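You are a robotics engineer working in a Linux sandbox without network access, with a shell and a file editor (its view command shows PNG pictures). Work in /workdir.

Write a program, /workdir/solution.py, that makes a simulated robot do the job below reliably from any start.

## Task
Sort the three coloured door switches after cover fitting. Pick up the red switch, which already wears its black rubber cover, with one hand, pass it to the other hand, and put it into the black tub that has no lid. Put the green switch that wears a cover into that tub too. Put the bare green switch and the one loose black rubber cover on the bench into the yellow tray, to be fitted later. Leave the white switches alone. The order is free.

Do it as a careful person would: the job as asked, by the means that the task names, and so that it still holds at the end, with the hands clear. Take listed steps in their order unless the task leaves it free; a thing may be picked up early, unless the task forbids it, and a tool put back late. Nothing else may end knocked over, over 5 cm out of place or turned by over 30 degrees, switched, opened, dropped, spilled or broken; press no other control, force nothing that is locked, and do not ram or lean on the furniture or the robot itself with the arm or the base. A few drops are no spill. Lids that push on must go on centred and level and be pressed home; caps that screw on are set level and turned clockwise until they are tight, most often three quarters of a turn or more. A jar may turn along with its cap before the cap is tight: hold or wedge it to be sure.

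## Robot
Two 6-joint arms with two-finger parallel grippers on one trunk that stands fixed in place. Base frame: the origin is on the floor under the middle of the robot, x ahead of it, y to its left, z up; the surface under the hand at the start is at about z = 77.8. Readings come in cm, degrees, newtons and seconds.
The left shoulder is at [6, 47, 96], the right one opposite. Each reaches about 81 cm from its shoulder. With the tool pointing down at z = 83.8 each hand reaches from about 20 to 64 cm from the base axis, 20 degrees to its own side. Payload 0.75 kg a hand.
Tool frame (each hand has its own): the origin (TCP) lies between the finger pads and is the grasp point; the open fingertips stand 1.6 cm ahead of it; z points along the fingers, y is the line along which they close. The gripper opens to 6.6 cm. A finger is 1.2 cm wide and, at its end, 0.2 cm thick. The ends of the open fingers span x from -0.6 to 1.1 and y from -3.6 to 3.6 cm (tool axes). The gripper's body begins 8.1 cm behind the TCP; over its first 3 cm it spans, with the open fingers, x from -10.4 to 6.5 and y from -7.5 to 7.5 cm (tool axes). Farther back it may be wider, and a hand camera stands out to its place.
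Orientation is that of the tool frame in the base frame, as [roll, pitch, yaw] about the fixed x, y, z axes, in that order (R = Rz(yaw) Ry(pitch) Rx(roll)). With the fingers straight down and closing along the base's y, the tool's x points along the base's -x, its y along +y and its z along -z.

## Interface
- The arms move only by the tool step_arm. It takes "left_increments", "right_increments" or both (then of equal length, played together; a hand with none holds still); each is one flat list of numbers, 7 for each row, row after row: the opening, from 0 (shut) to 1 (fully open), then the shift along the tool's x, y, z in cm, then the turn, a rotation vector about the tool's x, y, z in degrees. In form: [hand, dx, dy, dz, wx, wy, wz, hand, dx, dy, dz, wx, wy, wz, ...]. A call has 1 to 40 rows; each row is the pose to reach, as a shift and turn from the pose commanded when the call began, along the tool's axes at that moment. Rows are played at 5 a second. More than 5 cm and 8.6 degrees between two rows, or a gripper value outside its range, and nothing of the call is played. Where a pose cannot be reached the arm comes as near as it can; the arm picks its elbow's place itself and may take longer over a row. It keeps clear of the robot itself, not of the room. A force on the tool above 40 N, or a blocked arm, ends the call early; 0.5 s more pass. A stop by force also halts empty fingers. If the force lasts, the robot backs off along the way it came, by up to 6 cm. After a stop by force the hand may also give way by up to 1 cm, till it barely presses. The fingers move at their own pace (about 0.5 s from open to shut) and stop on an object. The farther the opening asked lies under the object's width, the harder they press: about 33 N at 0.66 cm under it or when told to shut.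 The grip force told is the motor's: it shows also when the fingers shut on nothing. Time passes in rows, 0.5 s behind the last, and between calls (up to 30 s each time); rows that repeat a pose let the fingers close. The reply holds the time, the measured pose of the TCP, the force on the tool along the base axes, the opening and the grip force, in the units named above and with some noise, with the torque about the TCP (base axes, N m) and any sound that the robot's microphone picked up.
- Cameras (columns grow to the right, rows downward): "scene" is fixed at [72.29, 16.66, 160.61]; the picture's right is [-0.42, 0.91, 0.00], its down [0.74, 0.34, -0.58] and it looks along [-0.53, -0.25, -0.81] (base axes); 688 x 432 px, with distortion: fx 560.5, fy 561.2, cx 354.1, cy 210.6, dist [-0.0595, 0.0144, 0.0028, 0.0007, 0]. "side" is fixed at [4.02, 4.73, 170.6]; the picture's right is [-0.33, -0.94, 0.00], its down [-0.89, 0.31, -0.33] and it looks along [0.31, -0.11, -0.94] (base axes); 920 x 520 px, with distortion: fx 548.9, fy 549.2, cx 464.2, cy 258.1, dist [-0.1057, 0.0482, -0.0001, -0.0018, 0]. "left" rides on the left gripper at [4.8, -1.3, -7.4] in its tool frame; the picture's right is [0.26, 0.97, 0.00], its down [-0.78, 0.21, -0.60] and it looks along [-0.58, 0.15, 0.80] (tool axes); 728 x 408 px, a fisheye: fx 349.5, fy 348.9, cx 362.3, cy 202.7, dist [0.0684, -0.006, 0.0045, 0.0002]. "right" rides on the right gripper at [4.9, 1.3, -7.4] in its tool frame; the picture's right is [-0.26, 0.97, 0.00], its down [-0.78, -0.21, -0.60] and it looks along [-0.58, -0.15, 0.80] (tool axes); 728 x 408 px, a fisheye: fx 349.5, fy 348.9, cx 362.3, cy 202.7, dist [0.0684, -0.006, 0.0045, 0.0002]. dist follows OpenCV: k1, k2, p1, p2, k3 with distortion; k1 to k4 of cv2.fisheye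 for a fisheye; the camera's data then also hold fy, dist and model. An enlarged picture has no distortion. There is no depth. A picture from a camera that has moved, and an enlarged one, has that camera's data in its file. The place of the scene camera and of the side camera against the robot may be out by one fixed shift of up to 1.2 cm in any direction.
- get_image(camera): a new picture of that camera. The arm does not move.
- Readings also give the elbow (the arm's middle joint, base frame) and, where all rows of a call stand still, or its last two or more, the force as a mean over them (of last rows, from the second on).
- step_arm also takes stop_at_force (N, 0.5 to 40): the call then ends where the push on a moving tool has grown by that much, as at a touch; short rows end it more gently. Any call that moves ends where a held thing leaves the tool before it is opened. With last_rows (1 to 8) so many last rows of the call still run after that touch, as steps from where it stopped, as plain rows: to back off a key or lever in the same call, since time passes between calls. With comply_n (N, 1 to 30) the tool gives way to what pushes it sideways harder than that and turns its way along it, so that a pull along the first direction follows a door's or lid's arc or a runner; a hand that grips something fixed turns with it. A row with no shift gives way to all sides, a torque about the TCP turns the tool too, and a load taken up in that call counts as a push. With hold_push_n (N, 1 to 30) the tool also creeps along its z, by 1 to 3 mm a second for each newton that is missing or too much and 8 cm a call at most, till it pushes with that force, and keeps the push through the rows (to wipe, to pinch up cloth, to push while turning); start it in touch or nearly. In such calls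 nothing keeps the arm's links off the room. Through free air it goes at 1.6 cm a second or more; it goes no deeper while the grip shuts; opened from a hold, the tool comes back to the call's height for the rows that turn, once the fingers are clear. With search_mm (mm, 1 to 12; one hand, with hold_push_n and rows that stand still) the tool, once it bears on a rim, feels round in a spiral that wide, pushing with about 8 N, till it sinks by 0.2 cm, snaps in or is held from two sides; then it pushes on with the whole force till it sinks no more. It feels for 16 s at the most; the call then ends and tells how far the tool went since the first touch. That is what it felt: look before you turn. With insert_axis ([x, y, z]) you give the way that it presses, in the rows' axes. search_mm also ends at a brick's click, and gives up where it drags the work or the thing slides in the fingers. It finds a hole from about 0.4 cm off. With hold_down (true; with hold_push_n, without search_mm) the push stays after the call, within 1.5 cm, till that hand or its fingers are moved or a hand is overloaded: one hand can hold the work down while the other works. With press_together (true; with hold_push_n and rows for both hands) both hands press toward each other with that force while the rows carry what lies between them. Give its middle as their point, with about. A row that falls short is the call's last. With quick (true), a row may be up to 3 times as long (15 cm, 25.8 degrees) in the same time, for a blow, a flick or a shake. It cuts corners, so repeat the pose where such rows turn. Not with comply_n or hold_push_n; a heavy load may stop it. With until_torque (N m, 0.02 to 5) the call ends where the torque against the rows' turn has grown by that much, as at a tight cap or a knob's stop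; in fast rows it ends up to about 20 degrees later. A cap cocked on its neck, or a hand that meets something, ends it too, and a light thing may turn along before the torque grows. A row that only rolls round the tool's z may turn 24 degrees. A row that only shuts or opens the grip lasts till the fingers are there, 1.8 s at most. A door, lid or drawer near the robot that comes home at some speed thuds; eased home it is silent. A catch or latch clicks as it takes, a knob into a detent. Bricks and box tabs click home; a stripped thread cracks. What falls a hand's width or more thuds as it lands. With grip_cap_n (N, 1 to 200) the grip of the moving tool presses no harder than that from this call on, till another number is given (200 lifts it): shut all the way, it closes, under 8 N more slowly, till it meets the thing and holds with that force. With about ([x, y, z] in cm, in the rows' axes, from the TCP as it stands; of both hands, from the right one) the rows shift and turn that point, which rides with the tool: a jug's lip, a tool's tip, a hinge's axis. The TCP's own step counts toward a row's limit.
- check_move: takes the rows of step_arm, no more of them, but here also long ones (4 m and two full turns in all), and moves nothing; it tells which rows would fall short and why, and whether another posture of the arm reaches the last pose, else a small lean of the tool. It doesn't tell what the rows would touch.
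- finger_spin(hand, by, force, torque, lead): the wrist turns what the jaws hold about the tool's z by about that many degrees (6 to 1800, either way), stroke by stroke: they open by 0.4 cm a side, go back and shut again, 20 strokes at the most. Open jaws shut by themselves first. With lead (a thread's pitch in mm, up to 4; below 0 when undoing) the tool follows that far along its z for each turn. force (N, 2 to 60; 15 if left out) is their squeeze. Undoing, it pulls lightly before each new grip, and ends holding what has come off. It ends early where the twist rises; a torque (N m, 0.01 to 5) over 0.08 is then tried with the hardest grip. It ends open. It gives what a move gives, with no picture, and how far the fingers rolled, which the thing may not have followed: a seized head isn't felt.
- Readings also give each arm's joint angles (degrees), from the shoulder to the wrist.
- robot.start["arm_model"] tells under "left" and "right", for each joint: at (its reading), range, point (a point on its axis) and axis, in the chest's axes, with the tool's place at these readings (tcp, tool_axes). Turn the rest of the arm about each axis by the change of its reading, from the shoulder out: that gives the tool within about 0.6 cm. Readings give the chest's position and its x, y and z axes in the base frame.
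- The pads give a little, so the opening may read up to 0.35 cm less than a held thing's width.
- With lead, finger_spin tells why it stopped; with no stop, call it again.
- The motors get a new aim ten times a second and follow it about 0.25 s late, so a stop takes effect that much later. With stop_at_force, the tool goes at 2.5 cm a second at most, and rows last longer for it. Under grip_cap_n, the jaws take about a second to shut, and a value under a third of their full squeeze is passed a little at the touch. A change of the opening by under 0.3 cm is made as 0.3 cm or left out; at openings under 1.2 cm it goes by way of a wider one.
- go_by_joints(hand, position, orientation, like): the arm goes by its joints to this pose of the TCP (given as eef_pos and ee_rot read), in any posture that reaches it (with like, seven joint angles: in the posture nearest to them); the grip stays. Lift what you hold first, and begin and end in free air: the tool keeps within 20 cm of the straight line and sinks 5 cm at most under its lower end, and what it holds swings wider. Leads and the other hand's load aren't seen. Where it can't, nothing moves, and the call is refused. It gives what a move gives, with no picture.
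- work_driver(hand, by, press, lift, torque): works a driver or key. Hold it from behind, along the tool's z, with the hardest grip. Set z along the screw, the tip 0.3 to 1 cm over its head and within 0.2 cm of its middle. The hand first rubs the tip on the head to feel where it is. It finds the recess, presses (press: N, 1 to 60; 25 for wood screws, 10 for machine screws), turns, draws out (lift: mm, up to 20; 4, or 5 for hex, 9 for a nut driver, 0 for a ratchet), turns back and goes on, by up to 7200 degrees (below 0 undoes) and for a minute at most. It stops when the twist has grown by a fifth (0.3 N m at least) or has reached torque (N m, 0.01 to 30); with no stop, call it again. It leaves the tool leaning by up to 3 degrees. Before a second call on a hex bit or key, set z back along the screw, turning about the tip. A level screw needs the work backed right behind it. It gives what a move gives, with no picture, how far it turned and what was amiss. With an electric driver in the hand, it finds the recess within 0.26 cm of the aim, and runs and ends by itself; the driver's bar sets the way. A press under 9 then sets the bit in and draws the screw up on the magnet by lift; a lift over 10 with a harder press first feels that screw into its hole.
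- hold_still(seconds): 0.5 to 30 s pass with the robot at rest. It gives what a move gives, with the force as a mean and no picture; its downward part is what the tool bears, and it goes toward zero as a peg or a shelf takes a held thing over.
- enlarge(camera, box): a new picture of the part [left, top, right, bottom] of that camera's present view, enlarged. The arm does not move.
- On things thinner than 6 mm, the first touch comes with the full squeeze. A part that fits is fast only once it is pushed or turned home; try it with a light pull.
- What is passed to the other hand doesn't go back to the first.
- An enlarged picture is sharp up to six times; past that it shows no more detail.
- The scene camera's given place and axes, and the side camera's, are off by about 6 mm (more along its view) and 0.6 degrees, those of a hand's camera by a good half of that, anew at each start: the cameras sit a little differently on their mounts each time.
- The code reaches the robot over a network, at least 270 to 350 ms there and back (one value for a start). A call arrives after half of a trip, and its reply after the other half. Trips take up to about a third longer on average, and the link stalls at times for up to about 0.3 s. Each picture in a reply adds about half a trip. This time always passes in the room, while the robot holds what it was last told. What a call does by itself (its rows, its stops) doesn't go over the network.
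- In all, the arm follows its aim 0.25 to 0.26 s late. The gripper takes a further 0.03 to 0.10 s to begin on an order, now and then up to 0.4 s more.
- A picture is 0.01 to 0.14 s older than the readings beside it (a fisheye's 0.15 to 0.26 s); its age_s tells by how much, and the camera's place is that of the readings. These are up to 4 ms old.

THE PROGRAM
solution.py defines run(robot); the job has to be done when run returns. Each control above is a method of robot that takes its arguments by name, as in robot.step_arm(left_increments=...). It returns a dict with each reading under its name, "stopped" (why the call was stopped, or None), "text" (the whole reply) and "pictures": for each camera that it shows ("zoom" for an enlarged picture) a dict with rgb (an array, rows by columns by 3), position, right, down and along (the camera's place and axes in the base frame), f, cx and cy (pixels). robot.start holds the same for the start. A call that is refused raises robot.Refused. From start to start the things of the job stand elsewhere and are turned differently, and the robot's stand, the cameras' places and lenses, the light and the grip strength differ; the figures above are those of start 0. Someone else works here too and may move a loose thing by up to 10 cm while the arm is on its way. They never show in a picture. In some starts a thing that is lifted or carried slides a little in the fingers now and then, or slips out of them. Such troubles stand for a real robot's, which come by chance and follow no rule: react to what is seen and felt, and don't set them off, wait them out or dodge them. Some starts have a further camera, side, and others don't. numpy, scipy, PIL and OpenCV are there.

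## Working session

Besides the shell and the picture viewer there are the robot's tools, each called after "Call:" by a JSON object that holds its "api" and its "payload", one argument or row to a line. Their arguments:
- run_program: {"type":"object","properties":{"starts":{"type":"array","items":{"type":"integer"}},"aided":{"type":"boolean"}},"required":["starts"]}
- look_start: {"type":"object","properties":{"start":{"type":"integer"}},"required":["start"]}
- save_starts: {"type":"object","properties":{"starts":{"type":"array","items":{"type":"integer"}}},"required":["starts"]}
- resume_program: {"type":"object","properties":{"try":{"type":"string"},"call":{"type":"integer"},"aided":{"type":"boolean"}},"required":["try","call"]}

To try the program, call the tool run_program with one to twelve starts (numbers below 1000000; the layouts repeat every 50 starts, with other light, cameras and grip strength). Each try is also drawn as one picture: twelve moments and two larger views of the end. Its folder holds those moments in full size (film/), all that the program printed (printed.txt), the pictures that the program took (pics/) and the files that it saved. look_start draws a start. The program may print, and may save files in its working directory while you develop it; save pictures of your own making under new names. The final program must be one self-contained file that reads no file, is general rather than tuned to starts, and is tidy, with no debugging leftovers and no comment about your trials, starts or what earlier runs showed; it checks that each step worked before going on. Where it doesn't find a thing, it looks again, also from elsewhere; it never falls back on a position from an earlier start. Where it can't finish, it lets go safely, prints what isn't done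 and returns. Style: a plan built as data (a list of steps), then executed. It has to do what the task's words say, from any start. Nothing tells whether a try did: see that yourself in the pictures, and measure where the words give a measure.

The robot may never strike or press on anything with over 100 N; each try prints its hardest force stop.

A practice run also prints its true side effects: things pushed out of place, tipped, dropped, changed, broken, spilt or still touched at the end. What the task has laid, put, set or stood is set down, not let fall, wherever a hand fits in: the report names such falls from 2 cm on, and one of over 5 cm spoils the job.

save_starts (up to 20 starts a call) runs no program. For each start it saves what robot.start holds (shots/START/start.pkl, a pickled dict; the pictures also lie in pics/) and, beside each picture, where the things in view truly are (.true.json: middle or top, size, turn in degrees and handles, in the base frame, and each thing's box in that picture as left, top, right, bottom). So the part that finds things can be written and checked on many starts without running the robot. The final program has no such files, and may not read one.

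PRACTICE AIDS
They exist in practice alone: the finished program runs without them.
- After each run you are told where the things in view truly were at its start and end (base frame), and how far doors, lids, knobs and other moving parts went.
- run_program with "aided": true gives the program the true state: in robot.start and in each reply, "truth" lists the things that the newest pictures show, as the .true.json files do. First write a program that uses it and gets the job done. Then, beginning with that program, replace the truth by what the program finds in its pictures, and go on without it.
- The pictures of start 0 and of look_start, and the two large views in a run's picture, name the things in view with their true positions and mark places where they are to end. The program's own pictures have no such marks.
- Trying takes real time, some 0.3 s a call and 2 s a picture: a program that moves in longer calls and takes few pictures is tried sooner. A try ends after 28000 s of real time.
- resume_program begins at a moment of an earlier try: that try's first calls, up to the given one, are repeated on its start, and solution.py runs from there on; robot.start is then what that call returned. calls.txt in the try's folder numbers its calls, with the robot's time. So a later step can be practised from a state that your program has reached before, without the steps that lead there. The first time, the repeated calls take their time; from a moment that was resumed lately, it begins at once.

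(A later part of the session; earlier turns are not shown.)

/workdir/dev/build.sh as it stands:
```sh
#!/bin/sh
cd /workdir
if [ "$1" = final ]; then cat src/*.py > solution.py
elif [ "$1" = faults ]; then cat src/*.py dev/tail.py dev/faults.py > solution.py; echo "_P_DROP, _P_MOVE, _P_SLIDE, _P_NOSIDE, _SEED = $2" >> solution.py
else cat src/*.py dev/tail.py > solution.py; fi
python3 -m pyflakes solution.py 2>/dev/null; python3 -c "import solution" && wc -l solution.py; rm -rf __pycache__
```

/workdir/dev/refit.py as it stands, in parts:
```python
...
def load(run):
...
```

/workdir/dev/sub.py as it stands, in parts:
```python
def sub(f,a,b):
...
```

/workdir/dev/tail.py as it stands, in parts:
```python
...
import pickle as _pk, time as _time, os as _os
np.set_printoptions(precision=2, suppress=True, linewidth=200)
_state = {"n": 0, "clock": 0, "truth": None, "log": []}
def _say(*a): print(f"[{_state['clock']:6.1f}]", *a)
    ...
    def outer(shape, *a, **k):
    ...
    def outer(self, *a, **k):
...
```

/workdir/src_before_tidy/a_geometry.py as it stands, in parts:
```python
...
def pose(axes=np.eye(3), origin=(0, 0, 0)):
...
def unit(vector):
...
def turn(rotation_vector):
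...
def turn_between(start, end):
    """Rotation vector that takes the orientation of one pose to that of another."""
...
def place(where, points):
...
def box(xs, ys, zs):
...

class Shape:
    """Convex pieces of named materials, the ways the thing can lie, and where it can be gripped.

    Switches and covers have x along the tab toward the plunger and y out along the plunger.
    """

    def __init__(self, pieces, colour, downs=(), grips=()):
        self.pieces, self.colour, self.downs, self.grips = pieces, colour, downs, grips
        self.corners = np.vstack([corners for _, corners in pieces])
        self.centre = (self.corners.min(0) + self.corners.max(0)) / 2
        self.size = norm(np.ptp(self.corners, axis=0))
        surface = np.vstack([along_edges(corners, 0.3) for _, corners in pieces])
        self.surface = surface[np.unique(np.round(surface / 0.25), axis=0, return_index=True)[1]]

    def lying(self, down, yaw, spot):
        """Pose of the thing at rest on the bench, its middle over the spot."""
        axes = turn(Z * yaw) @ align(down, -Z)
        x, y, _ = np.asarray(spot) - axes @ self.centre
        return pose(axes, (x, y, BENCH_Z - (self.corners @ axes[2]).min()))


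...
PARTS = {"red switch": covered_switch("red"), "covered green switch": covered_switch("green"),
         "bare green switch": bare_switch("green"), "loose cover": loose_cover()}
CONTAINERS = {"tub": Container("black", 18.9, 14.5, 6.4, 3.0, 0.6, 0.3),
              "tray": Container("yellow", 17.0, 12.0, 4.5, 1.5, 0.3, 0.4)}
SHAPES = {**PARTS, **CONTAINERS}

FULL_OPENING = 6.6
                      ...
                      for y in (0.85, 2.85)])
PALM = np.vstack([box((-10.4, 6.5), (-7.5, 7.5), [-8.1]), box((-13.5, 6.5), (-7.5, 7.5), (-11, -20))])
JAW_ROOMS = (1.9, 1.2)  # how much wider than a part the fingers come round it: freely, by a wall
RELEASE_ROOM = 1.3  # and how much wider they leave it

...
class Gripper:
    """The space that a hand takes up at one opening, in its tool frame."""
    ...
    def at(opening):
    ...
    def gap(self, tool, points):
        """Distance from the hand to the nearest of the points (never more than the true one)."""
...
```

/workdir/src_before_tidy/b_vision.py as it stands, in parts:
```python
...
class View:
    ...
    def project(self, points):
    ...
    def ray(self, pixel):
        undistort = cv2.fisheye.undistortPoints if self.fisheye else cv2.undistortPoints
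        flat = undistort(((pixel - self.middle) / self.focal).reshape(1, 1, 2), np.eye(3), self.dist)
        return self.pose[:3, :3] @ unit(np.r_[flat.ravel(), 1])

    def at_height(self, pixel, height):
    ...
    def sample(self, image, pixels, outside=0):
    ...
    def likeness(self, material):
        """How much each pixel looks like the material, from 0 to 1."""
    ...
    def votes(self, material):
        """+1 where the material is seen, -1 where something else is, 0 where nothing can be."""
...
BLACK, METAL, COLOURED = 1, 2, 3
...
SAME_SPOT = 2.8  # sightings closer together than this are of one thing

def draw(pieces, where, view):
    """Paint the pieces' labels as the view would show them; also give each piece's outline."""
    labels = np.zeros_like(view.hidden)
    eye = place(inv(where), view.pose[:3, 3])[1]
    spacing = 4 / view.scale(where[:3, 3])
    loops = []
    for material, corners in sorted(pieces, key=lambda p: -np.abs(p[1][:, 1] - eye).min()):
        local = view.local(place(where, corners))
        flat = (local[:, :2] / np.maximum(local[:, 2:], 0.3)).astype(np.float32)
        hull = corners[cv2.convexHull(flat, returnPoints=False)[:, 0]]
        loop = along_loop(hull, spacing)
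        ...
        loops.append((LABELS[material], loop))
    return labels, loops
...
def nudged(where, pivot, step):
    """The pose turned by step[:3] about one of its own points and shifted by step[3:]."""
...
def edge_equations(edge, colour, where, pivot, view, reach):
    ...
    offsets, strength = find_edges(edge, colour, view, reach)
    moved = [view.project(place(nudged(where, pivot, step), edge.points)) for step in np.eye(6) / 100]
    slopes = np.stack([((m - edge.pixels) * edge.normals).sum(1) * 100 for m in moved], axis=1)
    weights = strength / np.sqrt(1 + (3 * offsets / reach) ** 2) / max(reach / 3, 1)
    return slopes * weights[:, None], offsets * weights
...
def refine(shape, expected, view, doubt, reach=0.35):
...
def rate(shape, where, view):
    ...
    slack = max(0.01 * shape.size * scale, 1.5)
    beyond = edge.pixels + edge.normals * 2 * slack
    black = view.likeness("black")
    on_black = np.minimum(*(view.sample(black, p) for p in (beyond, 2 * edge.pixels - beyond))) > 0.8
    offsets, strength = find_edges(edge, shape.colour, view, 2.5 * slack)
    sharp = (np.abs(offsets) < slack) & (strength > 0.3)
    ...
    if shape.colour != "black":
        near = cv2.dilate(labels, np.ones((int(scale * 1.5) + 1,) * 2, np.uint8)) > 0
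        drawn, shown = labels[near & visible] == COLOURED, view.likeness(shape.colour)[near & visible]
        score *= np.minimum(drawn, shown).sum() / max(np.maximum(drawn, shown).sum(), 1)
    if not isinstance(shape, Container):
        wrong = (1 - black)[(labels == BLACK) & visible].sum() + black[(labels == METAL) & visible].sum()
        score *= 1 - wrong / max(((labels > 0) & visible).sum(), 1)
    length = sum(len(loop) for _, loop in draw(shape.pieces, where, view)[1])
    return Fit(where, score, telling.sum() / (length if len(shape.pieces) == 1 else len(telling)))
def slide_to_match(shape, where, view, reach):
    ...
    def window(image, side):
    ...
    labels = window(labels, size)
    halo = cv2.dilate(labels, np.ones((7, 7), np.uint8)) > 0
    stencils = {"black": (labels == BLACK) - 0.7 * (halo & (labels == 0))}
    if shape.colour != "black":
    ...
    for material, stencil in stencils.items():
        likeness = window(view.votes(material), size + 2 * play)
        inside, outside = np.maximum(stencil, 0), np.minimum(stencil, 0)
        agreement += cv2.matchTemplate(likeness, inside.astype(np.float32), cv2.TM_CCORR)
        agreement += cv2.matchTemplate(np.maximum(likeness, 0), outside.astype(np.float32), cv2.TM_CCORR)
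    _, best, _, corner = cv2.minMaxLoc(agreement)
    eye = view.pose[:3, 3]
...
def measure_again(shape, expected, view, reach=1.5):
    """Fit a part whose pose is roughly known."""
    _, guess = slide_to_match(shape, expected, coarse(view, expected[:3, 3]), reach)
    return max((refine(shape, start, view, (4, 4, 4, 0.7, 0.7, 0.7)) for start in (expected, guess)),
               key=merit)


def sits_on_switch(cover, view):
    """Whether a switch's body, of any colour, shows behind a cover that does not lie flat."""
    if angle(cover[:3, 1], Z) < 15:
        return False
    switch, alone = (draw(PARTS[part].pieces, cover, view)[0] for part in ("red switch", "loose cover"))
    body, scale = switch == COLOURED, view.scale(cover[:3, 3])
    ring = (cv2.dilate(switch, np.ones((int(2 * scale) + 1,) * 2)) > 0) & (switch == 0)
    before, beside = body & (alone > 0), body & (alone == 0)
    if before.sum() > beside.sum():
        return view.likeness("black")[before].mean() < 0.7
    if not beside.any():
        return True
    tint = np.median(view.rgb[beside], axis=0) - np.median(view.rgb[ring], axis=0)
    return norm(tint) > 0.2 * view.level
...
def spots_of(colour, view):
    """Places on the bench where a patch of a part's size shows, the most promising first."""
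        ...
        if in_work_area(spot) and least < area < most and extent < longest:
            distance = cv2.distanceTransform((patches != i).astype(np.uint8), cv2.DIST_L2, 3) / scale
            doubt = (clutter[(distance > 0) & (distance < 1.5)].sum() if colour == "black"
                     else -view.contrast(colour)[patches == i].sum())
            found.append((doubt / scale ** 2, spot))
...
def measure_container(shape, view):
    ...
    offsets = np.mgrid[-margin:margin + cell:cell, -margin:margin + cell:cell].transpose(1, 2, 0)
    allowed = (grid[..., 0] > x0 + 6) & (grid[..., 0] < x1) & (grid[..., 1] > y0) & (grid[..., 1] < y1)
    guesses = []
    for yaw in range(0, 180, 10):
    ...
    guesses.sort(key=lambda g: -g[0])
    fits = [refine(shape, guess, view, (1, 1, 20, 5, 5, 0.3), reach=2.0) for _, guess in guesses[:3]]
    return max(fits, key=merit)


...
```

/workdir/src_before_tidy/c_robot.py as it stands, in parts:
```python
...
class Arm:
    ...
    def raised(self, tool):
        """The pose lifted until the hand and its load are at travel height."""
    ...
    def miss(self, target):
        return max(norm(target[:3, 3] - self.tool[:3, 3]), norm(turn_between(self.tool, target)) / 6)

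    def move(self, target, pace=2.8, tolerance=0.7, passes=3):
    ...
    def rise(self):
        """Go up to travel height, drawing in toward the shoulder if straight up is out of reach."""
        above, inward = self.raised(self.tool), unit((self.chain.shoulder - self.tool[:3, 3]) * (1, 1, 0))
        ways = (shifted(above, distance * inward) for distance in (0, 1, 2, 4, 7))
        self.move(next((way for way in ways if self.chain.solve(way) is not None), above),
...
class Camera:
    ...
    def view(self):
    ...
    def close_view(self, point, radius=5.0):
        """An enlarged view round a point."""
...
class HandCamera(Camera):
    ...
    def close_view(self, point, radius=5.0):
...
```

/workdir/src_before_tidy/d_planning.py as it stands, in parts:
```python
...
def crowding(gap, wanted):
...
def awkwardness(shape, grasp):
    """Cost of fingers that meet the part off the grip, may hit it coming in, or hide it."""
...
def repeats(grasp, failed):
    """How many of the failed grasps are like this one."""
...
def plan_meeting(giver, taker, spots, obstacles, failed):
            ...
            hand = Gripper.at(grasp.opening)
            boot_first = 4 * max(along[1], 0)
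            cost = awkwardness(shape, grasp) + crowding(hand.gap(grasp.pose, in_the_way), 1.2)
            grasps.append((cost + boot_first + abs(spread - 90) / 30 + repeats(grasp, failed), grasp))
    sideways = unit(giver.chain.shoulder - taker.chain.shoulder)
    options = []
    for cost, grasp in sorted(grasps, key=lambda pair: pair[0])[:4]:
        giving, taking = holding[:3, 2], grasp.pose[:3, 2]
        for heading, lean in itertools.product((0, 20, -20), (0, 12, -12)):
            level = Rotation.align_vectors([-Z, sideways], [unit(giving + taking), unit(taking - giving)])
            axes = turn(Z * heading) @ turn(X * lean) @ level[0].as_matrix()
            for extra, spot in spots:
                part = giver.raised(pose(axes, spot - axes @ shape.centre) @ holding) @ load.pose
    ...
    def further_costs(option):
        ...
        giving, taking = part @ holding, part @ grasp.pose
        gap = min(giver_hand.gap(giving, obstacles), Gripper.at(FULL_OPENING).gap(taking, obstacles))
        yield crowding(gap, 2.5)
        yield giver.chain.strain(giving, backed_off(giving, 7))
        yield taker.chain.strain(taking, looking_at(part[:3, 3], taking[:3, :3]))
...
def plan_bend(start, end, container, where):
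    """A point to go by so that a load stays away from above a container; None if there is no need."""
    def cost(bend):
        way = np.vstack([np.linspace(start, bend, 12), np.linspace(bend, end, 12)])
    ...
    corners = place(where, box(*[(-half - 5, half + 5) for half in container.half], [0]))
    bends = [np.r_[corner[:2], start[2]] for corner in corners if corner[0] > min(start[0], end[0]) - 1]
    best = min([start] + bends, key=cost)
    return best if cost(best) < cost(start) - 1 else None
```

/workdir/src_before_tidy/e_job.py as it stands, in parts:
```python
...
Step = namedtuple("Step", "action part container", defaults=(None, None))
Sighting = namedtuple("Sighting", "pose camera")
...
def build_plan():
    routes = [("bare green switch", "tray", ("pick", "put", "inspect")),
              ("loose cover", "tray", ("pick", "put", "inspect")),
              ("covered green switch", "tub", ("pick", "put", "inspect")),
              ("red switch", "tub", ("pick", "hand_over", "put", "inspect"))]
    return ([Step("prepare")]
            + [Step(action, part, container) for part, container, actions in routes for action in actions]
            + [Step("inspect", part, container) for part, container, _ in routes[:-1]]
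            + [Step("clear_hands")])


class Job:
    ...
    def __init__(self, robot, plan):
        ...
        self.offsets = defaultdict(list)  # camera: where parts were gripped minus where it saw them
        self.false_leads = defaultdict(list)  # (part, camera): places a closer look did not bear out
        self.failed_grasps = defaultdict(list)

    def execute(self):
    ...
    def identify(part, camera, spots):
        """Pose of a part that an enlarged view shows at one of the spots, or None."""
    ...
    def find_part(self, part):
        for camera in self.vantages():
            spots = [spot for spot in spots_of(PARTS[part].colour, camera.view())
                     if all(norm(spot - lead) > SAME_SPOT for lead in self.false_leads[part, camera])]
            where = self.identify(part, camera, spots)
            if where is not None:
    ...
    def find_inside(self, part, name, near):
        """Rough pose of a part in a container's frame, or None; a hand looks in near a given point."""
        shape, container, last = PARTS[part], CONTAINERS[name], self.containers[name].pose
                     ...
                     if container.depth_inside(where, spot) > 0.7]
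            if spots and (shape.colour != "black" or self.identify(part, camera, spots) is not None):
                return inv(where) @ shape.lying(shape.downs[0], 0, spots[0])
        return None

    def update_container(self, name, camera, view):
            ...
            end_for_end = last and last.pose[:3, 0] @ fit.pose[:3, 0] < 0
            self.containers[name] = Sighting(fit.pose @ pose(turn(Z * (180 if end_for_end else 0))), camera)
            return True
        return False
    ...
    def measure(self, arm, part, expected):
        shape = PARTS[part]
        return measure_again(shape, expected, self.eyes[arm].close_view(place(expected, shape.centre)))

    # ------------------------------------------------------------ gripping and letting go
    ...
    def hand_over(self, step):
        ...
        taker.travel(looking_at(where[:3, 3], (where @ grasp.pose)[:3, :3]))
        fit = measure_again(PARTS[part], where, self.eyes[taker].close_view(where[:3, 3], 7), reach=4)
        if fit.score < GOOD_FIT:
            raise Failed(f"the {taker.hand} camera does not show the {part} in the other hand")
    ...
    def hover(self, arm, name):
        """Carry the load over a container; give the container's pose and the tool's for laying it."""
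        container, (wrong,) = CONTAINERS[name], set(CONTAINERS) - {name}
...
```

```bash
cd /workdir && python3 - <<'EOF'
import sys; sys.path.insert(0,'dev')
from sub import sub
A,B,C,D,E=['src/'+f for f in ('a_geometry.py','b_vision.py','c_robot.py','d_planning.py','e_job.py')]
sub(A,'''SHAPES = {**PARTS, **CONTAINERS}
''','')
sub(A,'''PALM = np.vstack([box((-10.4, 6.5), (-7.5, 7.5), [-8.1]), box((-13.5, 6.5), (-7.5, 7.5), (-11, -20))])
''','''PALM = np.vstack([box((-10.4, 6.5), (-7.5, 7.5), [-8.1]),
                  box((-13.5, 6.5), (-7.5, 7.5), (-11, -20))])
''')
sub(A,'''class Shape:
    """Convex pieces of named materials, the ways the thing can lie, and where it can be gripped.

    Switches and covers have x along the tab toward the plunger and y out along the plunger.
    """
''','''class Shape:
    """Convex pieces of named materials, the ways the thing can lie, and where it can be gripped.

    Switches and covers have x along the tab toward the plunger and y out along the plunger.
    Each of `downs` is a direction in that frame which points down when the thing is at rest.
    """
''')
sub(B,'''        flat = undistort(((pixel - self.middle) / self.focal).reshape(1, 1, 2), np.eye(3), self.dist)
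        return self.pose[:3, :3] @ unit(np.r_[flat.ravel(), 1])
''','''        distorted = ((pixel - self.middle) / self.focal).reshape(1, 1, 2)
        flat = undistort(distorted, np.eye(3), self.dist)
        return self.pose[:3, :3] @ unit(np.r_[flat.ravel(), 1])
''')
sub(B,'''    moved = [view.project(place(nudged(where, pivot, step), edge.points)) for step in np.eye(6) / 100]
''','''    moved = [view.project(place(nudged(where, pivot, step), edge.points))
             for step in np.eye(6) / 100]
''')
sub(B,'''    beyond = edge.pixels + edge.normals * 2 * slack
    black = view.likeness("black")
    on_black = np.minimum(*(view.sample(black, p) for p in (beyond, 2 * edge.pixels - beyond))) > 0.8
''','''    within, beyond = (edge.pixels + side * 2 * slack * edge.normals for side in (-1, 1))
    black = view.likeness("black")
    on_black = np.minimum(view.sample(black, within), view.sample(black, beyond)) > 0.8
''')
sub(B,'''        near = cv2.dilate(labels, np.ones((int(scale * 1.5) + 1,) * 2, np.uint8)) > 0
        drawn, shown = labels[near & visible] == COLOURED, view.likeness(shape.colour)[near & visible]
''','''        near = widened(labels, int(scale * 1.5) + 1) & visible
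        drawn, shown = labels[near] == COLOURED, view.likeness(shape.colour)[near]
''')
sub(B,'''        wrong = (1 - black)[(labels == BLACK) & visible].sum() + black[(labels == METAL) & visible].sum()
        score *= 1 - wrong / max(((labels > 0) & visible).sum(), 1)
''','''        showing = labels * visible
        wrong = (1 - black)[showing == BLACK].sum() + black[showing == METAL].sum()
        score *= 1 - wrong / max(np.count_nonzero(showing), 1)
''')
sub(B,'''def draw(pieces, where, view):
''','''def widened(labels, size):
    return cv2.dilate(labels, np.ones((size, size), np.uint8)) > 0


def draw(pieces, where, view):
''')
sub(B,'''    halo = cv2.dilate(labels, np.ones((7, 7), np.uint8)) > 0
''','''    halo = widened(labels, 7)
''')
sub(B,'''        likeness = window(view.votes(material), size + 2 * play)
        inside, outside = np.maximum(stencil, 0), np.minimum(stencil, 0)
        agreement += cv2.matchTemplate(likeness, inside.astype(np.float32), cv2.TM_CCORR)
        agreement += cv2.matchTemplate(np.maximum(likeness, 0), outside.astype(np.float32), cv2.TM_CCORR)
''','''        votes, stencil = window(view.votes(material), size + 2 * play), stencil.astype(np.float32)
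        agreement += cv2.matchTemplate(votes, np.maximum(stencil, 0), cv2.TM_CCORR)
        agreement += cv2.matchTemplate(np.maximum(votes, 0), np.minimum(stencil, 0), cv2.TM_CCORR)
''')
sub(B,'''    return max((refine(shape, start, view, (4, 4, 4, 0.7, 0.7, 0.7)) for start in (expected, guess)),
               key=merit)
''','''    doubt = (4, 4, 4, 0.7, 0.7, 0.7)
    return max((refine(shape, start, view, doubt) for start in (expected, guess)), key=merit)
''')
sub(B,'''    switch, alone = (draw(PARTS[part].pieces, cover, view)[0] for part in ("red switch", "loose cover"))
    body, scale = switch == COLOURED, view.scale(cover[:3, 3])
    ring = (cv2.dilate(switch, np.ones((int(2 * scale) + 1,) * 2)) > 0) & (switch == 0)
    before, beside = body & (alone > 0), body & (alone == 0)
    if before.sum() > beside.sum():
        return view.likeness("black")[before].mean() < 0.7
    if not beside.any():
        return True
''','''    switch, _ = draw(PARTS["red switch"].pieces, cover, view)
    alone, _ = draw(PARTS["loose cover"].pieces, cover, view)
    in_front, beside = (switch == COLOURED) & (alone > 0), (switch == COLOURED) & (alone == 0)
    if in_front.sum() > beside.sum():
        return view.likeness("black")[in_front].mean() < 0.7
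    if not beside.any():
        return True
    ring = widened(switch, int(2 * view.scale(cover[:3, 3])) + 1) & (switch == 0)
''')
sub(B,'''    """Whether a switch's body, of any colour, shows behind a cover that does not lie flat."""''',
'''    """Whether a switch's body, of any colour, shows at a cover that does not lie flat."""''')
sub(B,'''            distance = cv2.distanceTransform((patches != i).astype(np.uint8), cv2.DIST_L2, 3) / scale
            doubt = (clutter[(distance > 0) & (distance < 1.5)].sum() if colour == "black"
''','''            distance = cv2.distanceTransform((patches != i).astype(np.uint8), cv2.DIST_L2, 3)
            doubt = (clutter[(distance > 0) & (distance < 1.5 * scale)].sum() if colour == "black"
''')
sub(B,'''    allowed = (grid[..., 0] > x0 + 6) & (grid[..., 0] < x1) & (grid[..., 1] > y0) & (grid[..., 1] < y1)
''','''    allowed = np.outer((xs > x0 + 6) & (xs < x1), (ys > y0) & (ys < y1))
''')
sub(B,'''    fits = [refine(shape, guess, view, (1, 1, 20, 5, 5, 0.3), reach=2.0) for _, guess in guesses[:3]]
    return max(fits, key=merit)
''','''    doubt = (1, 1, 20, 5, 5, 0.3)
    return max((refine(shape, guess, view, doubt, 2.0) for _, guess in guesses[:3]), key=merit)
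''')
sub(C,'''        return max(norm(target[:3, 3] - self.tool[:3, 3]), norm(turn_between(self.tool, target)) / 6)
''','''        """How far the tool is from a pose; six degrees count as a centimetre."""
        distance = norm(target[:3, 3] - self.tool[:3, 3])
        return max(distance, norm(turn_between(self.tool, target)) / 6)
''')
sub(C,'''        above, inward = self.raised(self.tool), unit((self.chain.shoulder - self.tool[:3, 3]) * (1, 1, 0))
''','''        above = self.raised(self.tool)
        inward = unit((self.chain.shoulder - self.tool[:3, 3]) * (1, 1, 0))
''')
sub(D,'''            boot_first = 4 * max(along[1], 0)
            cost = awkwardness(shape, grasp) + crowding(hand.gap(grasp.pose, in_the_way), 1.2)
            grasps.append((cost + boot_first + abs(spread - 90) / 30 + repeats(grasp, failed), grasp))
''','''            boot_first = 4 * max(along[1], 0)
            cost = (awkwardness(shape, grasp) + crowding(hand.gap(grasp.pose, in_the_way), 1.2)
                    + boot_first + abs(spread - 90) / 30 + repeats(grasp, failed))
            grasps.append((cost, grasp))
''')
sub(D,'''        for heading, lean in itertools.product((0, 20, -20), (0, 12, -12)):
            level = Rotation.align_vectors([-Z, sideways], [unit(giving + taking), unit(taking - giving)])
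            axes = turn(Z * heading) @ turn(X * lean) @ level[0].as_matrix()
''','''        vee = [unit(giving + taking), unit(taking - giving)]
        level = Rotation.align_vectors([-Z, sideways], vee)[0].as_matrix()
        for heading, lean in itertools.product((0, 20, -20), (0, 12, -12)):
            axes = turn(Z * heading) @ turn(X * lean) @ level
''')
sub(D,'''        gap = min(giver_hand.gap(giving, obstacles), Gripper.at(FULL_OPENING).gap(taking, obstacles))
        yield crowding(gap, 2.5)
''','''        yield crowding(min(giver_hand.gap(giving, obstacles),
                           Gripper.at(FULL_OPENING).gap(taking, obstacles)), 2.5)
''')
sub(D,'''    """A point to go by so that a load stays away from above a container; None if there is no need."""
''','''    """A point to go by so that a load does not pass over a container; None if there is no need."""
''')
sub(D,'''    bends = [np.r_[corner[:2], start[2]] for corner in corners if corner[0] > min(start[0], end[0]) - 1]
''','''    bends = [np.array([x, y, start[2]]) for x, y, _ in corners if x > min(start[0], end[0]) - 1]
''')
sub(E,'''    routes = [("bare green switch", "tray", ("pick", "put", "inspect")),
              ("loose cover", "tray", ("pick", "put", "inspect")),
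              ("covered green switch", "tub", ("pick", "put", "inspect")),
              ("red switch", "tub", ("pick", "hand_over", "put", "inspect"))]
    return ([Step("prepare")]
            + [Step(action, part, container) for part, container, actions in routes for action in actions]
            + [Step("inspect", part, container) for part, container, _ in routes[:-1]]
            + [Step("clear_hands")])
''','''    """Sort each part, then look once more that none has been disturbed by a later one."""
    routes = [("bare green switch", "tray", ("pick", "put", "inspect")),
              ("loose cover", "tray", ("pick", "put", "inspect")),
              ("covered green switch", "tub", ("pick", "put", "inspect")),
              ("red switch", "tub", ("pick", "hand_over", "put", "inspect"))]
    sorting = [Step(action, part, container)
               for part, container, actions in routes for action in actions]
    review = [Step("inspect", part, container) for part, container, _ in routes[:-1]]
    return [Step("prepare")] + sorting + review + [Step("clear_hands")]
''')
sub(E,'''  # (part, camera): places a closer look did not bear out''','''  # (part, camera): places a closer look ruled out''')
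sub(E,'''        self.failed_grasps = defaultdict(list)
''','''        self.failed_grasps = defaultdict(list)  # part: grasps that did not hold it
''')
sub(E,'''            spots = [spot for spot in spots_of(PARTS[part].colour, camera.view())
                     if all(norm(spot - lead) > SAME_SPOT for lead in self.false_leads[part, camera])]
''','''            ruled_out = self.false_leads[part, camera]
            spots = [spot for spot in spots_of(PARTS[part].colour, camera.view())
                     if all(norm(spot - lead) > SAME_SPOT for lead in ruled_out)]
''')
sub(E,'''        """Rough pose of a part in a container's frame, or None; a hand looks in near a given point."""''',
'''        """Rough pose of a part in a container's frame, or None; a hand looks in near the point."""''')
sub(E,'''            if spots and (shape.colour != "black" or self.identify(part, camera, spots) is not None):
                return inv(where) @ shape.lying(shape.downs[0], 0, spots[0])
''','''            if shape.colour == "black" and self.identify(part, camera, spots) is None:
                continue  # a dark patch may be a shadow
            if spots:
                return inv(where) @ shape.lying(shape.downs[0], 0, spots[0])
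''')
sub(E,'''            self.containers[name] = Sighting(fit.pose @ pose(turn(Z * (180 if end_for_end else 0))), camera)
''','''            where = fit.pose @ pose(turn(Z * 180)) if end_for_end else fit.pose
            self.containers[name] = Sighting(where, camera)
''')
sub(E,'''        shape = PARTS[part]
        return measure_again(shape, expected, self.eyes[arm].close_view(place(expected, shape.centre)))
''','''        view = self.eyes[arm].close_view(place(expected, PARTS[part].centre))
        return measure_again(PARTS[part], expected, view)
''')
sub(E,'''        fit = measure_again(PARTS[part], where, self.eyes[taker].close_view(where[:3, 3], 7), reach=4)
''','''        view = self.eyes[taker].close_view(where[:3, 3], radius=7)
        fit = measure_again(PARTS[part], where, view, reach=4)
''')
sub(E,'''        """Carry the load over a container; give the container's pose and the tool's for laying it."""''',
'''        """Carry the load over a container; give its pose and the tool's for laying the load."""''')
sub('dev/tail.py','''_state = {"n": 0,''','''SHAPES = {**PARTS, **CONTAINERS}
_state = {"n": 0,''')
sub('dev/lib.py','''np.set_printoptions''','''SHAPES = {**PARTS, **CONTAINERS}
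np.set_printoptions''')
EOF
awk 'length>100 {print FILENAME":"FNR": "length": "$0}' src/*.py; sh dev/build.sh; python3 dev/refit.py 014_start33 $(grep -o '#[0-9]* measure_[a-z]*' runs/014_start33/trace.txt | tr -d '#' | awk '{print $1}' | head -60) | awk '{print}' | sed -E 's/\[.*\] //' | head -70
```

```text
1603 solution.py
1 measure_container tub was 0.81 now 0.81 seen 1.00 0.2s False
2 measure_container tray was 0.68 now 0.67 seen 1.00 0.2s 
3 measure_lying bare green switch was 0.81 now 0.74 seen 1.00 1.5s 
4 measure_lying covered green switch was 0.21 now 0.20 seen 1.00 1.4s 
5 measure_lying bare green switch was 0.71 now 0.67 seen 1.00 1.4s 
6 measure_lying covered green switch was 0.13 now 0.13 seen 1.00 1.6s 
9 measure_again bare green switch was 0.89 now 0.84 seen 1.00 0.2s 
10 measure_again bare green switch was 0.83 now 0.76 seen 1.00 0.2s 
11 measure_again bare green switch was 0.83 now 0.79 seen 1.00 0.1s 
12 measure_again bare green switch was 0.83 now 0.75 seen 0.74 0.3s 
13 measure_again bare green switch was 0.76 now 0.74 seen 0.75 0.3s 
15 measure_container tray was 0.61 now 0.59 seen 0.69 0.2s 
24 measure_lying loose cover was 0.96 now 0.96 seen 1.00 1.1s False
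25 measure_lying loose cover was 0.99 now 0.99 seen 1.00 1.3s False
28 measure_again loose cover was 0.89 now 0.89 seen 1.00 0.1s False
29 measure_again loose cover was 0.93 now 0.93 seen 1.00 0.2s False
30 measure_again loose cover was 0.93 now 0.93 seen 1.00 0.2s False
31 measure_again loose cover was 0.87 now 0.87 seen 0.64 0.1s False
32 measure_again loose cover was 0.85 now 0.85 seen 0.66 0.1s True
36 measure_container tray was 0.66 now 0.66 seen 1.00 0.1s 
38 measure_lying loose cover was 0.72 now 0.72 seen 1.00 0.9s False
41 measure_lying covered green switch was 0.24 now 0.22 seen 1.00 1.3s 
42 measure_lying covered green switch was 0.75 now 0.70 seen 1.00 1.4s 
43 measure_lying covered green switch was 0.00 now 0.00 seen 0.97 1.6s 
46 measure_lying covered green switch was 0.23 now 0.21 seen 1.00 1.6s 
47 measure_lying covered green switch was 0.75 now 0.68 seen 1.00 2.0s 
48 measure_lying covered green switch was 0.86 now 0.85 seen 0.99 1.8s 
51 measure_again covered green switch was 0.86 now 0.75 seen 1.00 0.2s 
52 measure_again covered green switch was 0.84 now 0.82 seen 1.00 0.2s 
53 measure_again covered green switch was 0.84 now 0.82 seen 0.98 0.2s 
54 measure_again covered green switch was 0.86 now 0.81 seen 0.76 0.2s 
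55 measure_again covered green switch was 0.80 now 0.77 seen 0.73 0.2s 
57 measure_container tub was 0.65 now 0.65 seen 0.65 0.2s True
63 measure_lying red switch was 0.77 now 0.77 seen 1.00 1.6s 
64 measure_lying red switch was 0.84 now 0.84 seen 0.99 1.9s 
67 measure_again red switch was 0.76 now 0.77 seen 0.99 0.2s 
68 measure_again red switch was 0.87 now 0.87 seen 0.96 0.2s 
69 measure_again red switch was 0.82 now 0.81 seen 0.96 0.2s 
70 measure_again red switch was 0.87 now 0.87 seen 0.83 0.2s 
71 measure_again red switch was 0.87 now 0.86 seen 0.59 0.2s 
72 measure_again red switch was 0.88 now 0.87 seen 0.98 0.3s 
73 measure_again red switch was 0.87 now 0.85 seen 0.91 0.2s 
74 measure_again red switch was 0.71 now 0.69 seen 0.94 0.2s 
75 measure_again red switch was 0.86 now 0.85 seen 0.65 0.2s 
76 measure_again red switch was 0.88 now 0.88 seen 0.41 0.2s 
86 measure_lying loose cover was 0.73 now 0.72 seen 1.00 1.0s False
```

```bash
cd /workdir && L=$(grep -o '#[0-9]* measure_[a-z]*' runs/014_start33/trace.txt | tr -d '#' | awk '{print $1}' | head -60); python3 dev/refit.py 014_start33 $L | sed -E 's/ [0-9.]+s / /' > /tmp/new.txt; mv src src_new; cp -r src_before_tidy src; python3 dev/refit.py 014_start33 $L | sed -E 's/ [0-9.]+s / /' > /tmp/old.txt; rm -r src; mv src_new src; diff /tmp/old.txt /tmp/new.txt && echo same; sh dev/build.sh; tail -c 300 solution.py
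```

```text
same
1603 solution.py

        open("trace.txt", "w").write("\n".join(_state["lines"])); _print("\n".join(_state.get("fails", [])))
        _pk.dump((_state["log"], r.pics), open("fits.pkl", "wb"))
        _pk.dump(({a: b for a, b in robot.start.items() if a != "pictures"}, _state.get("moves")), open("moves.pkl", "wb"))
```

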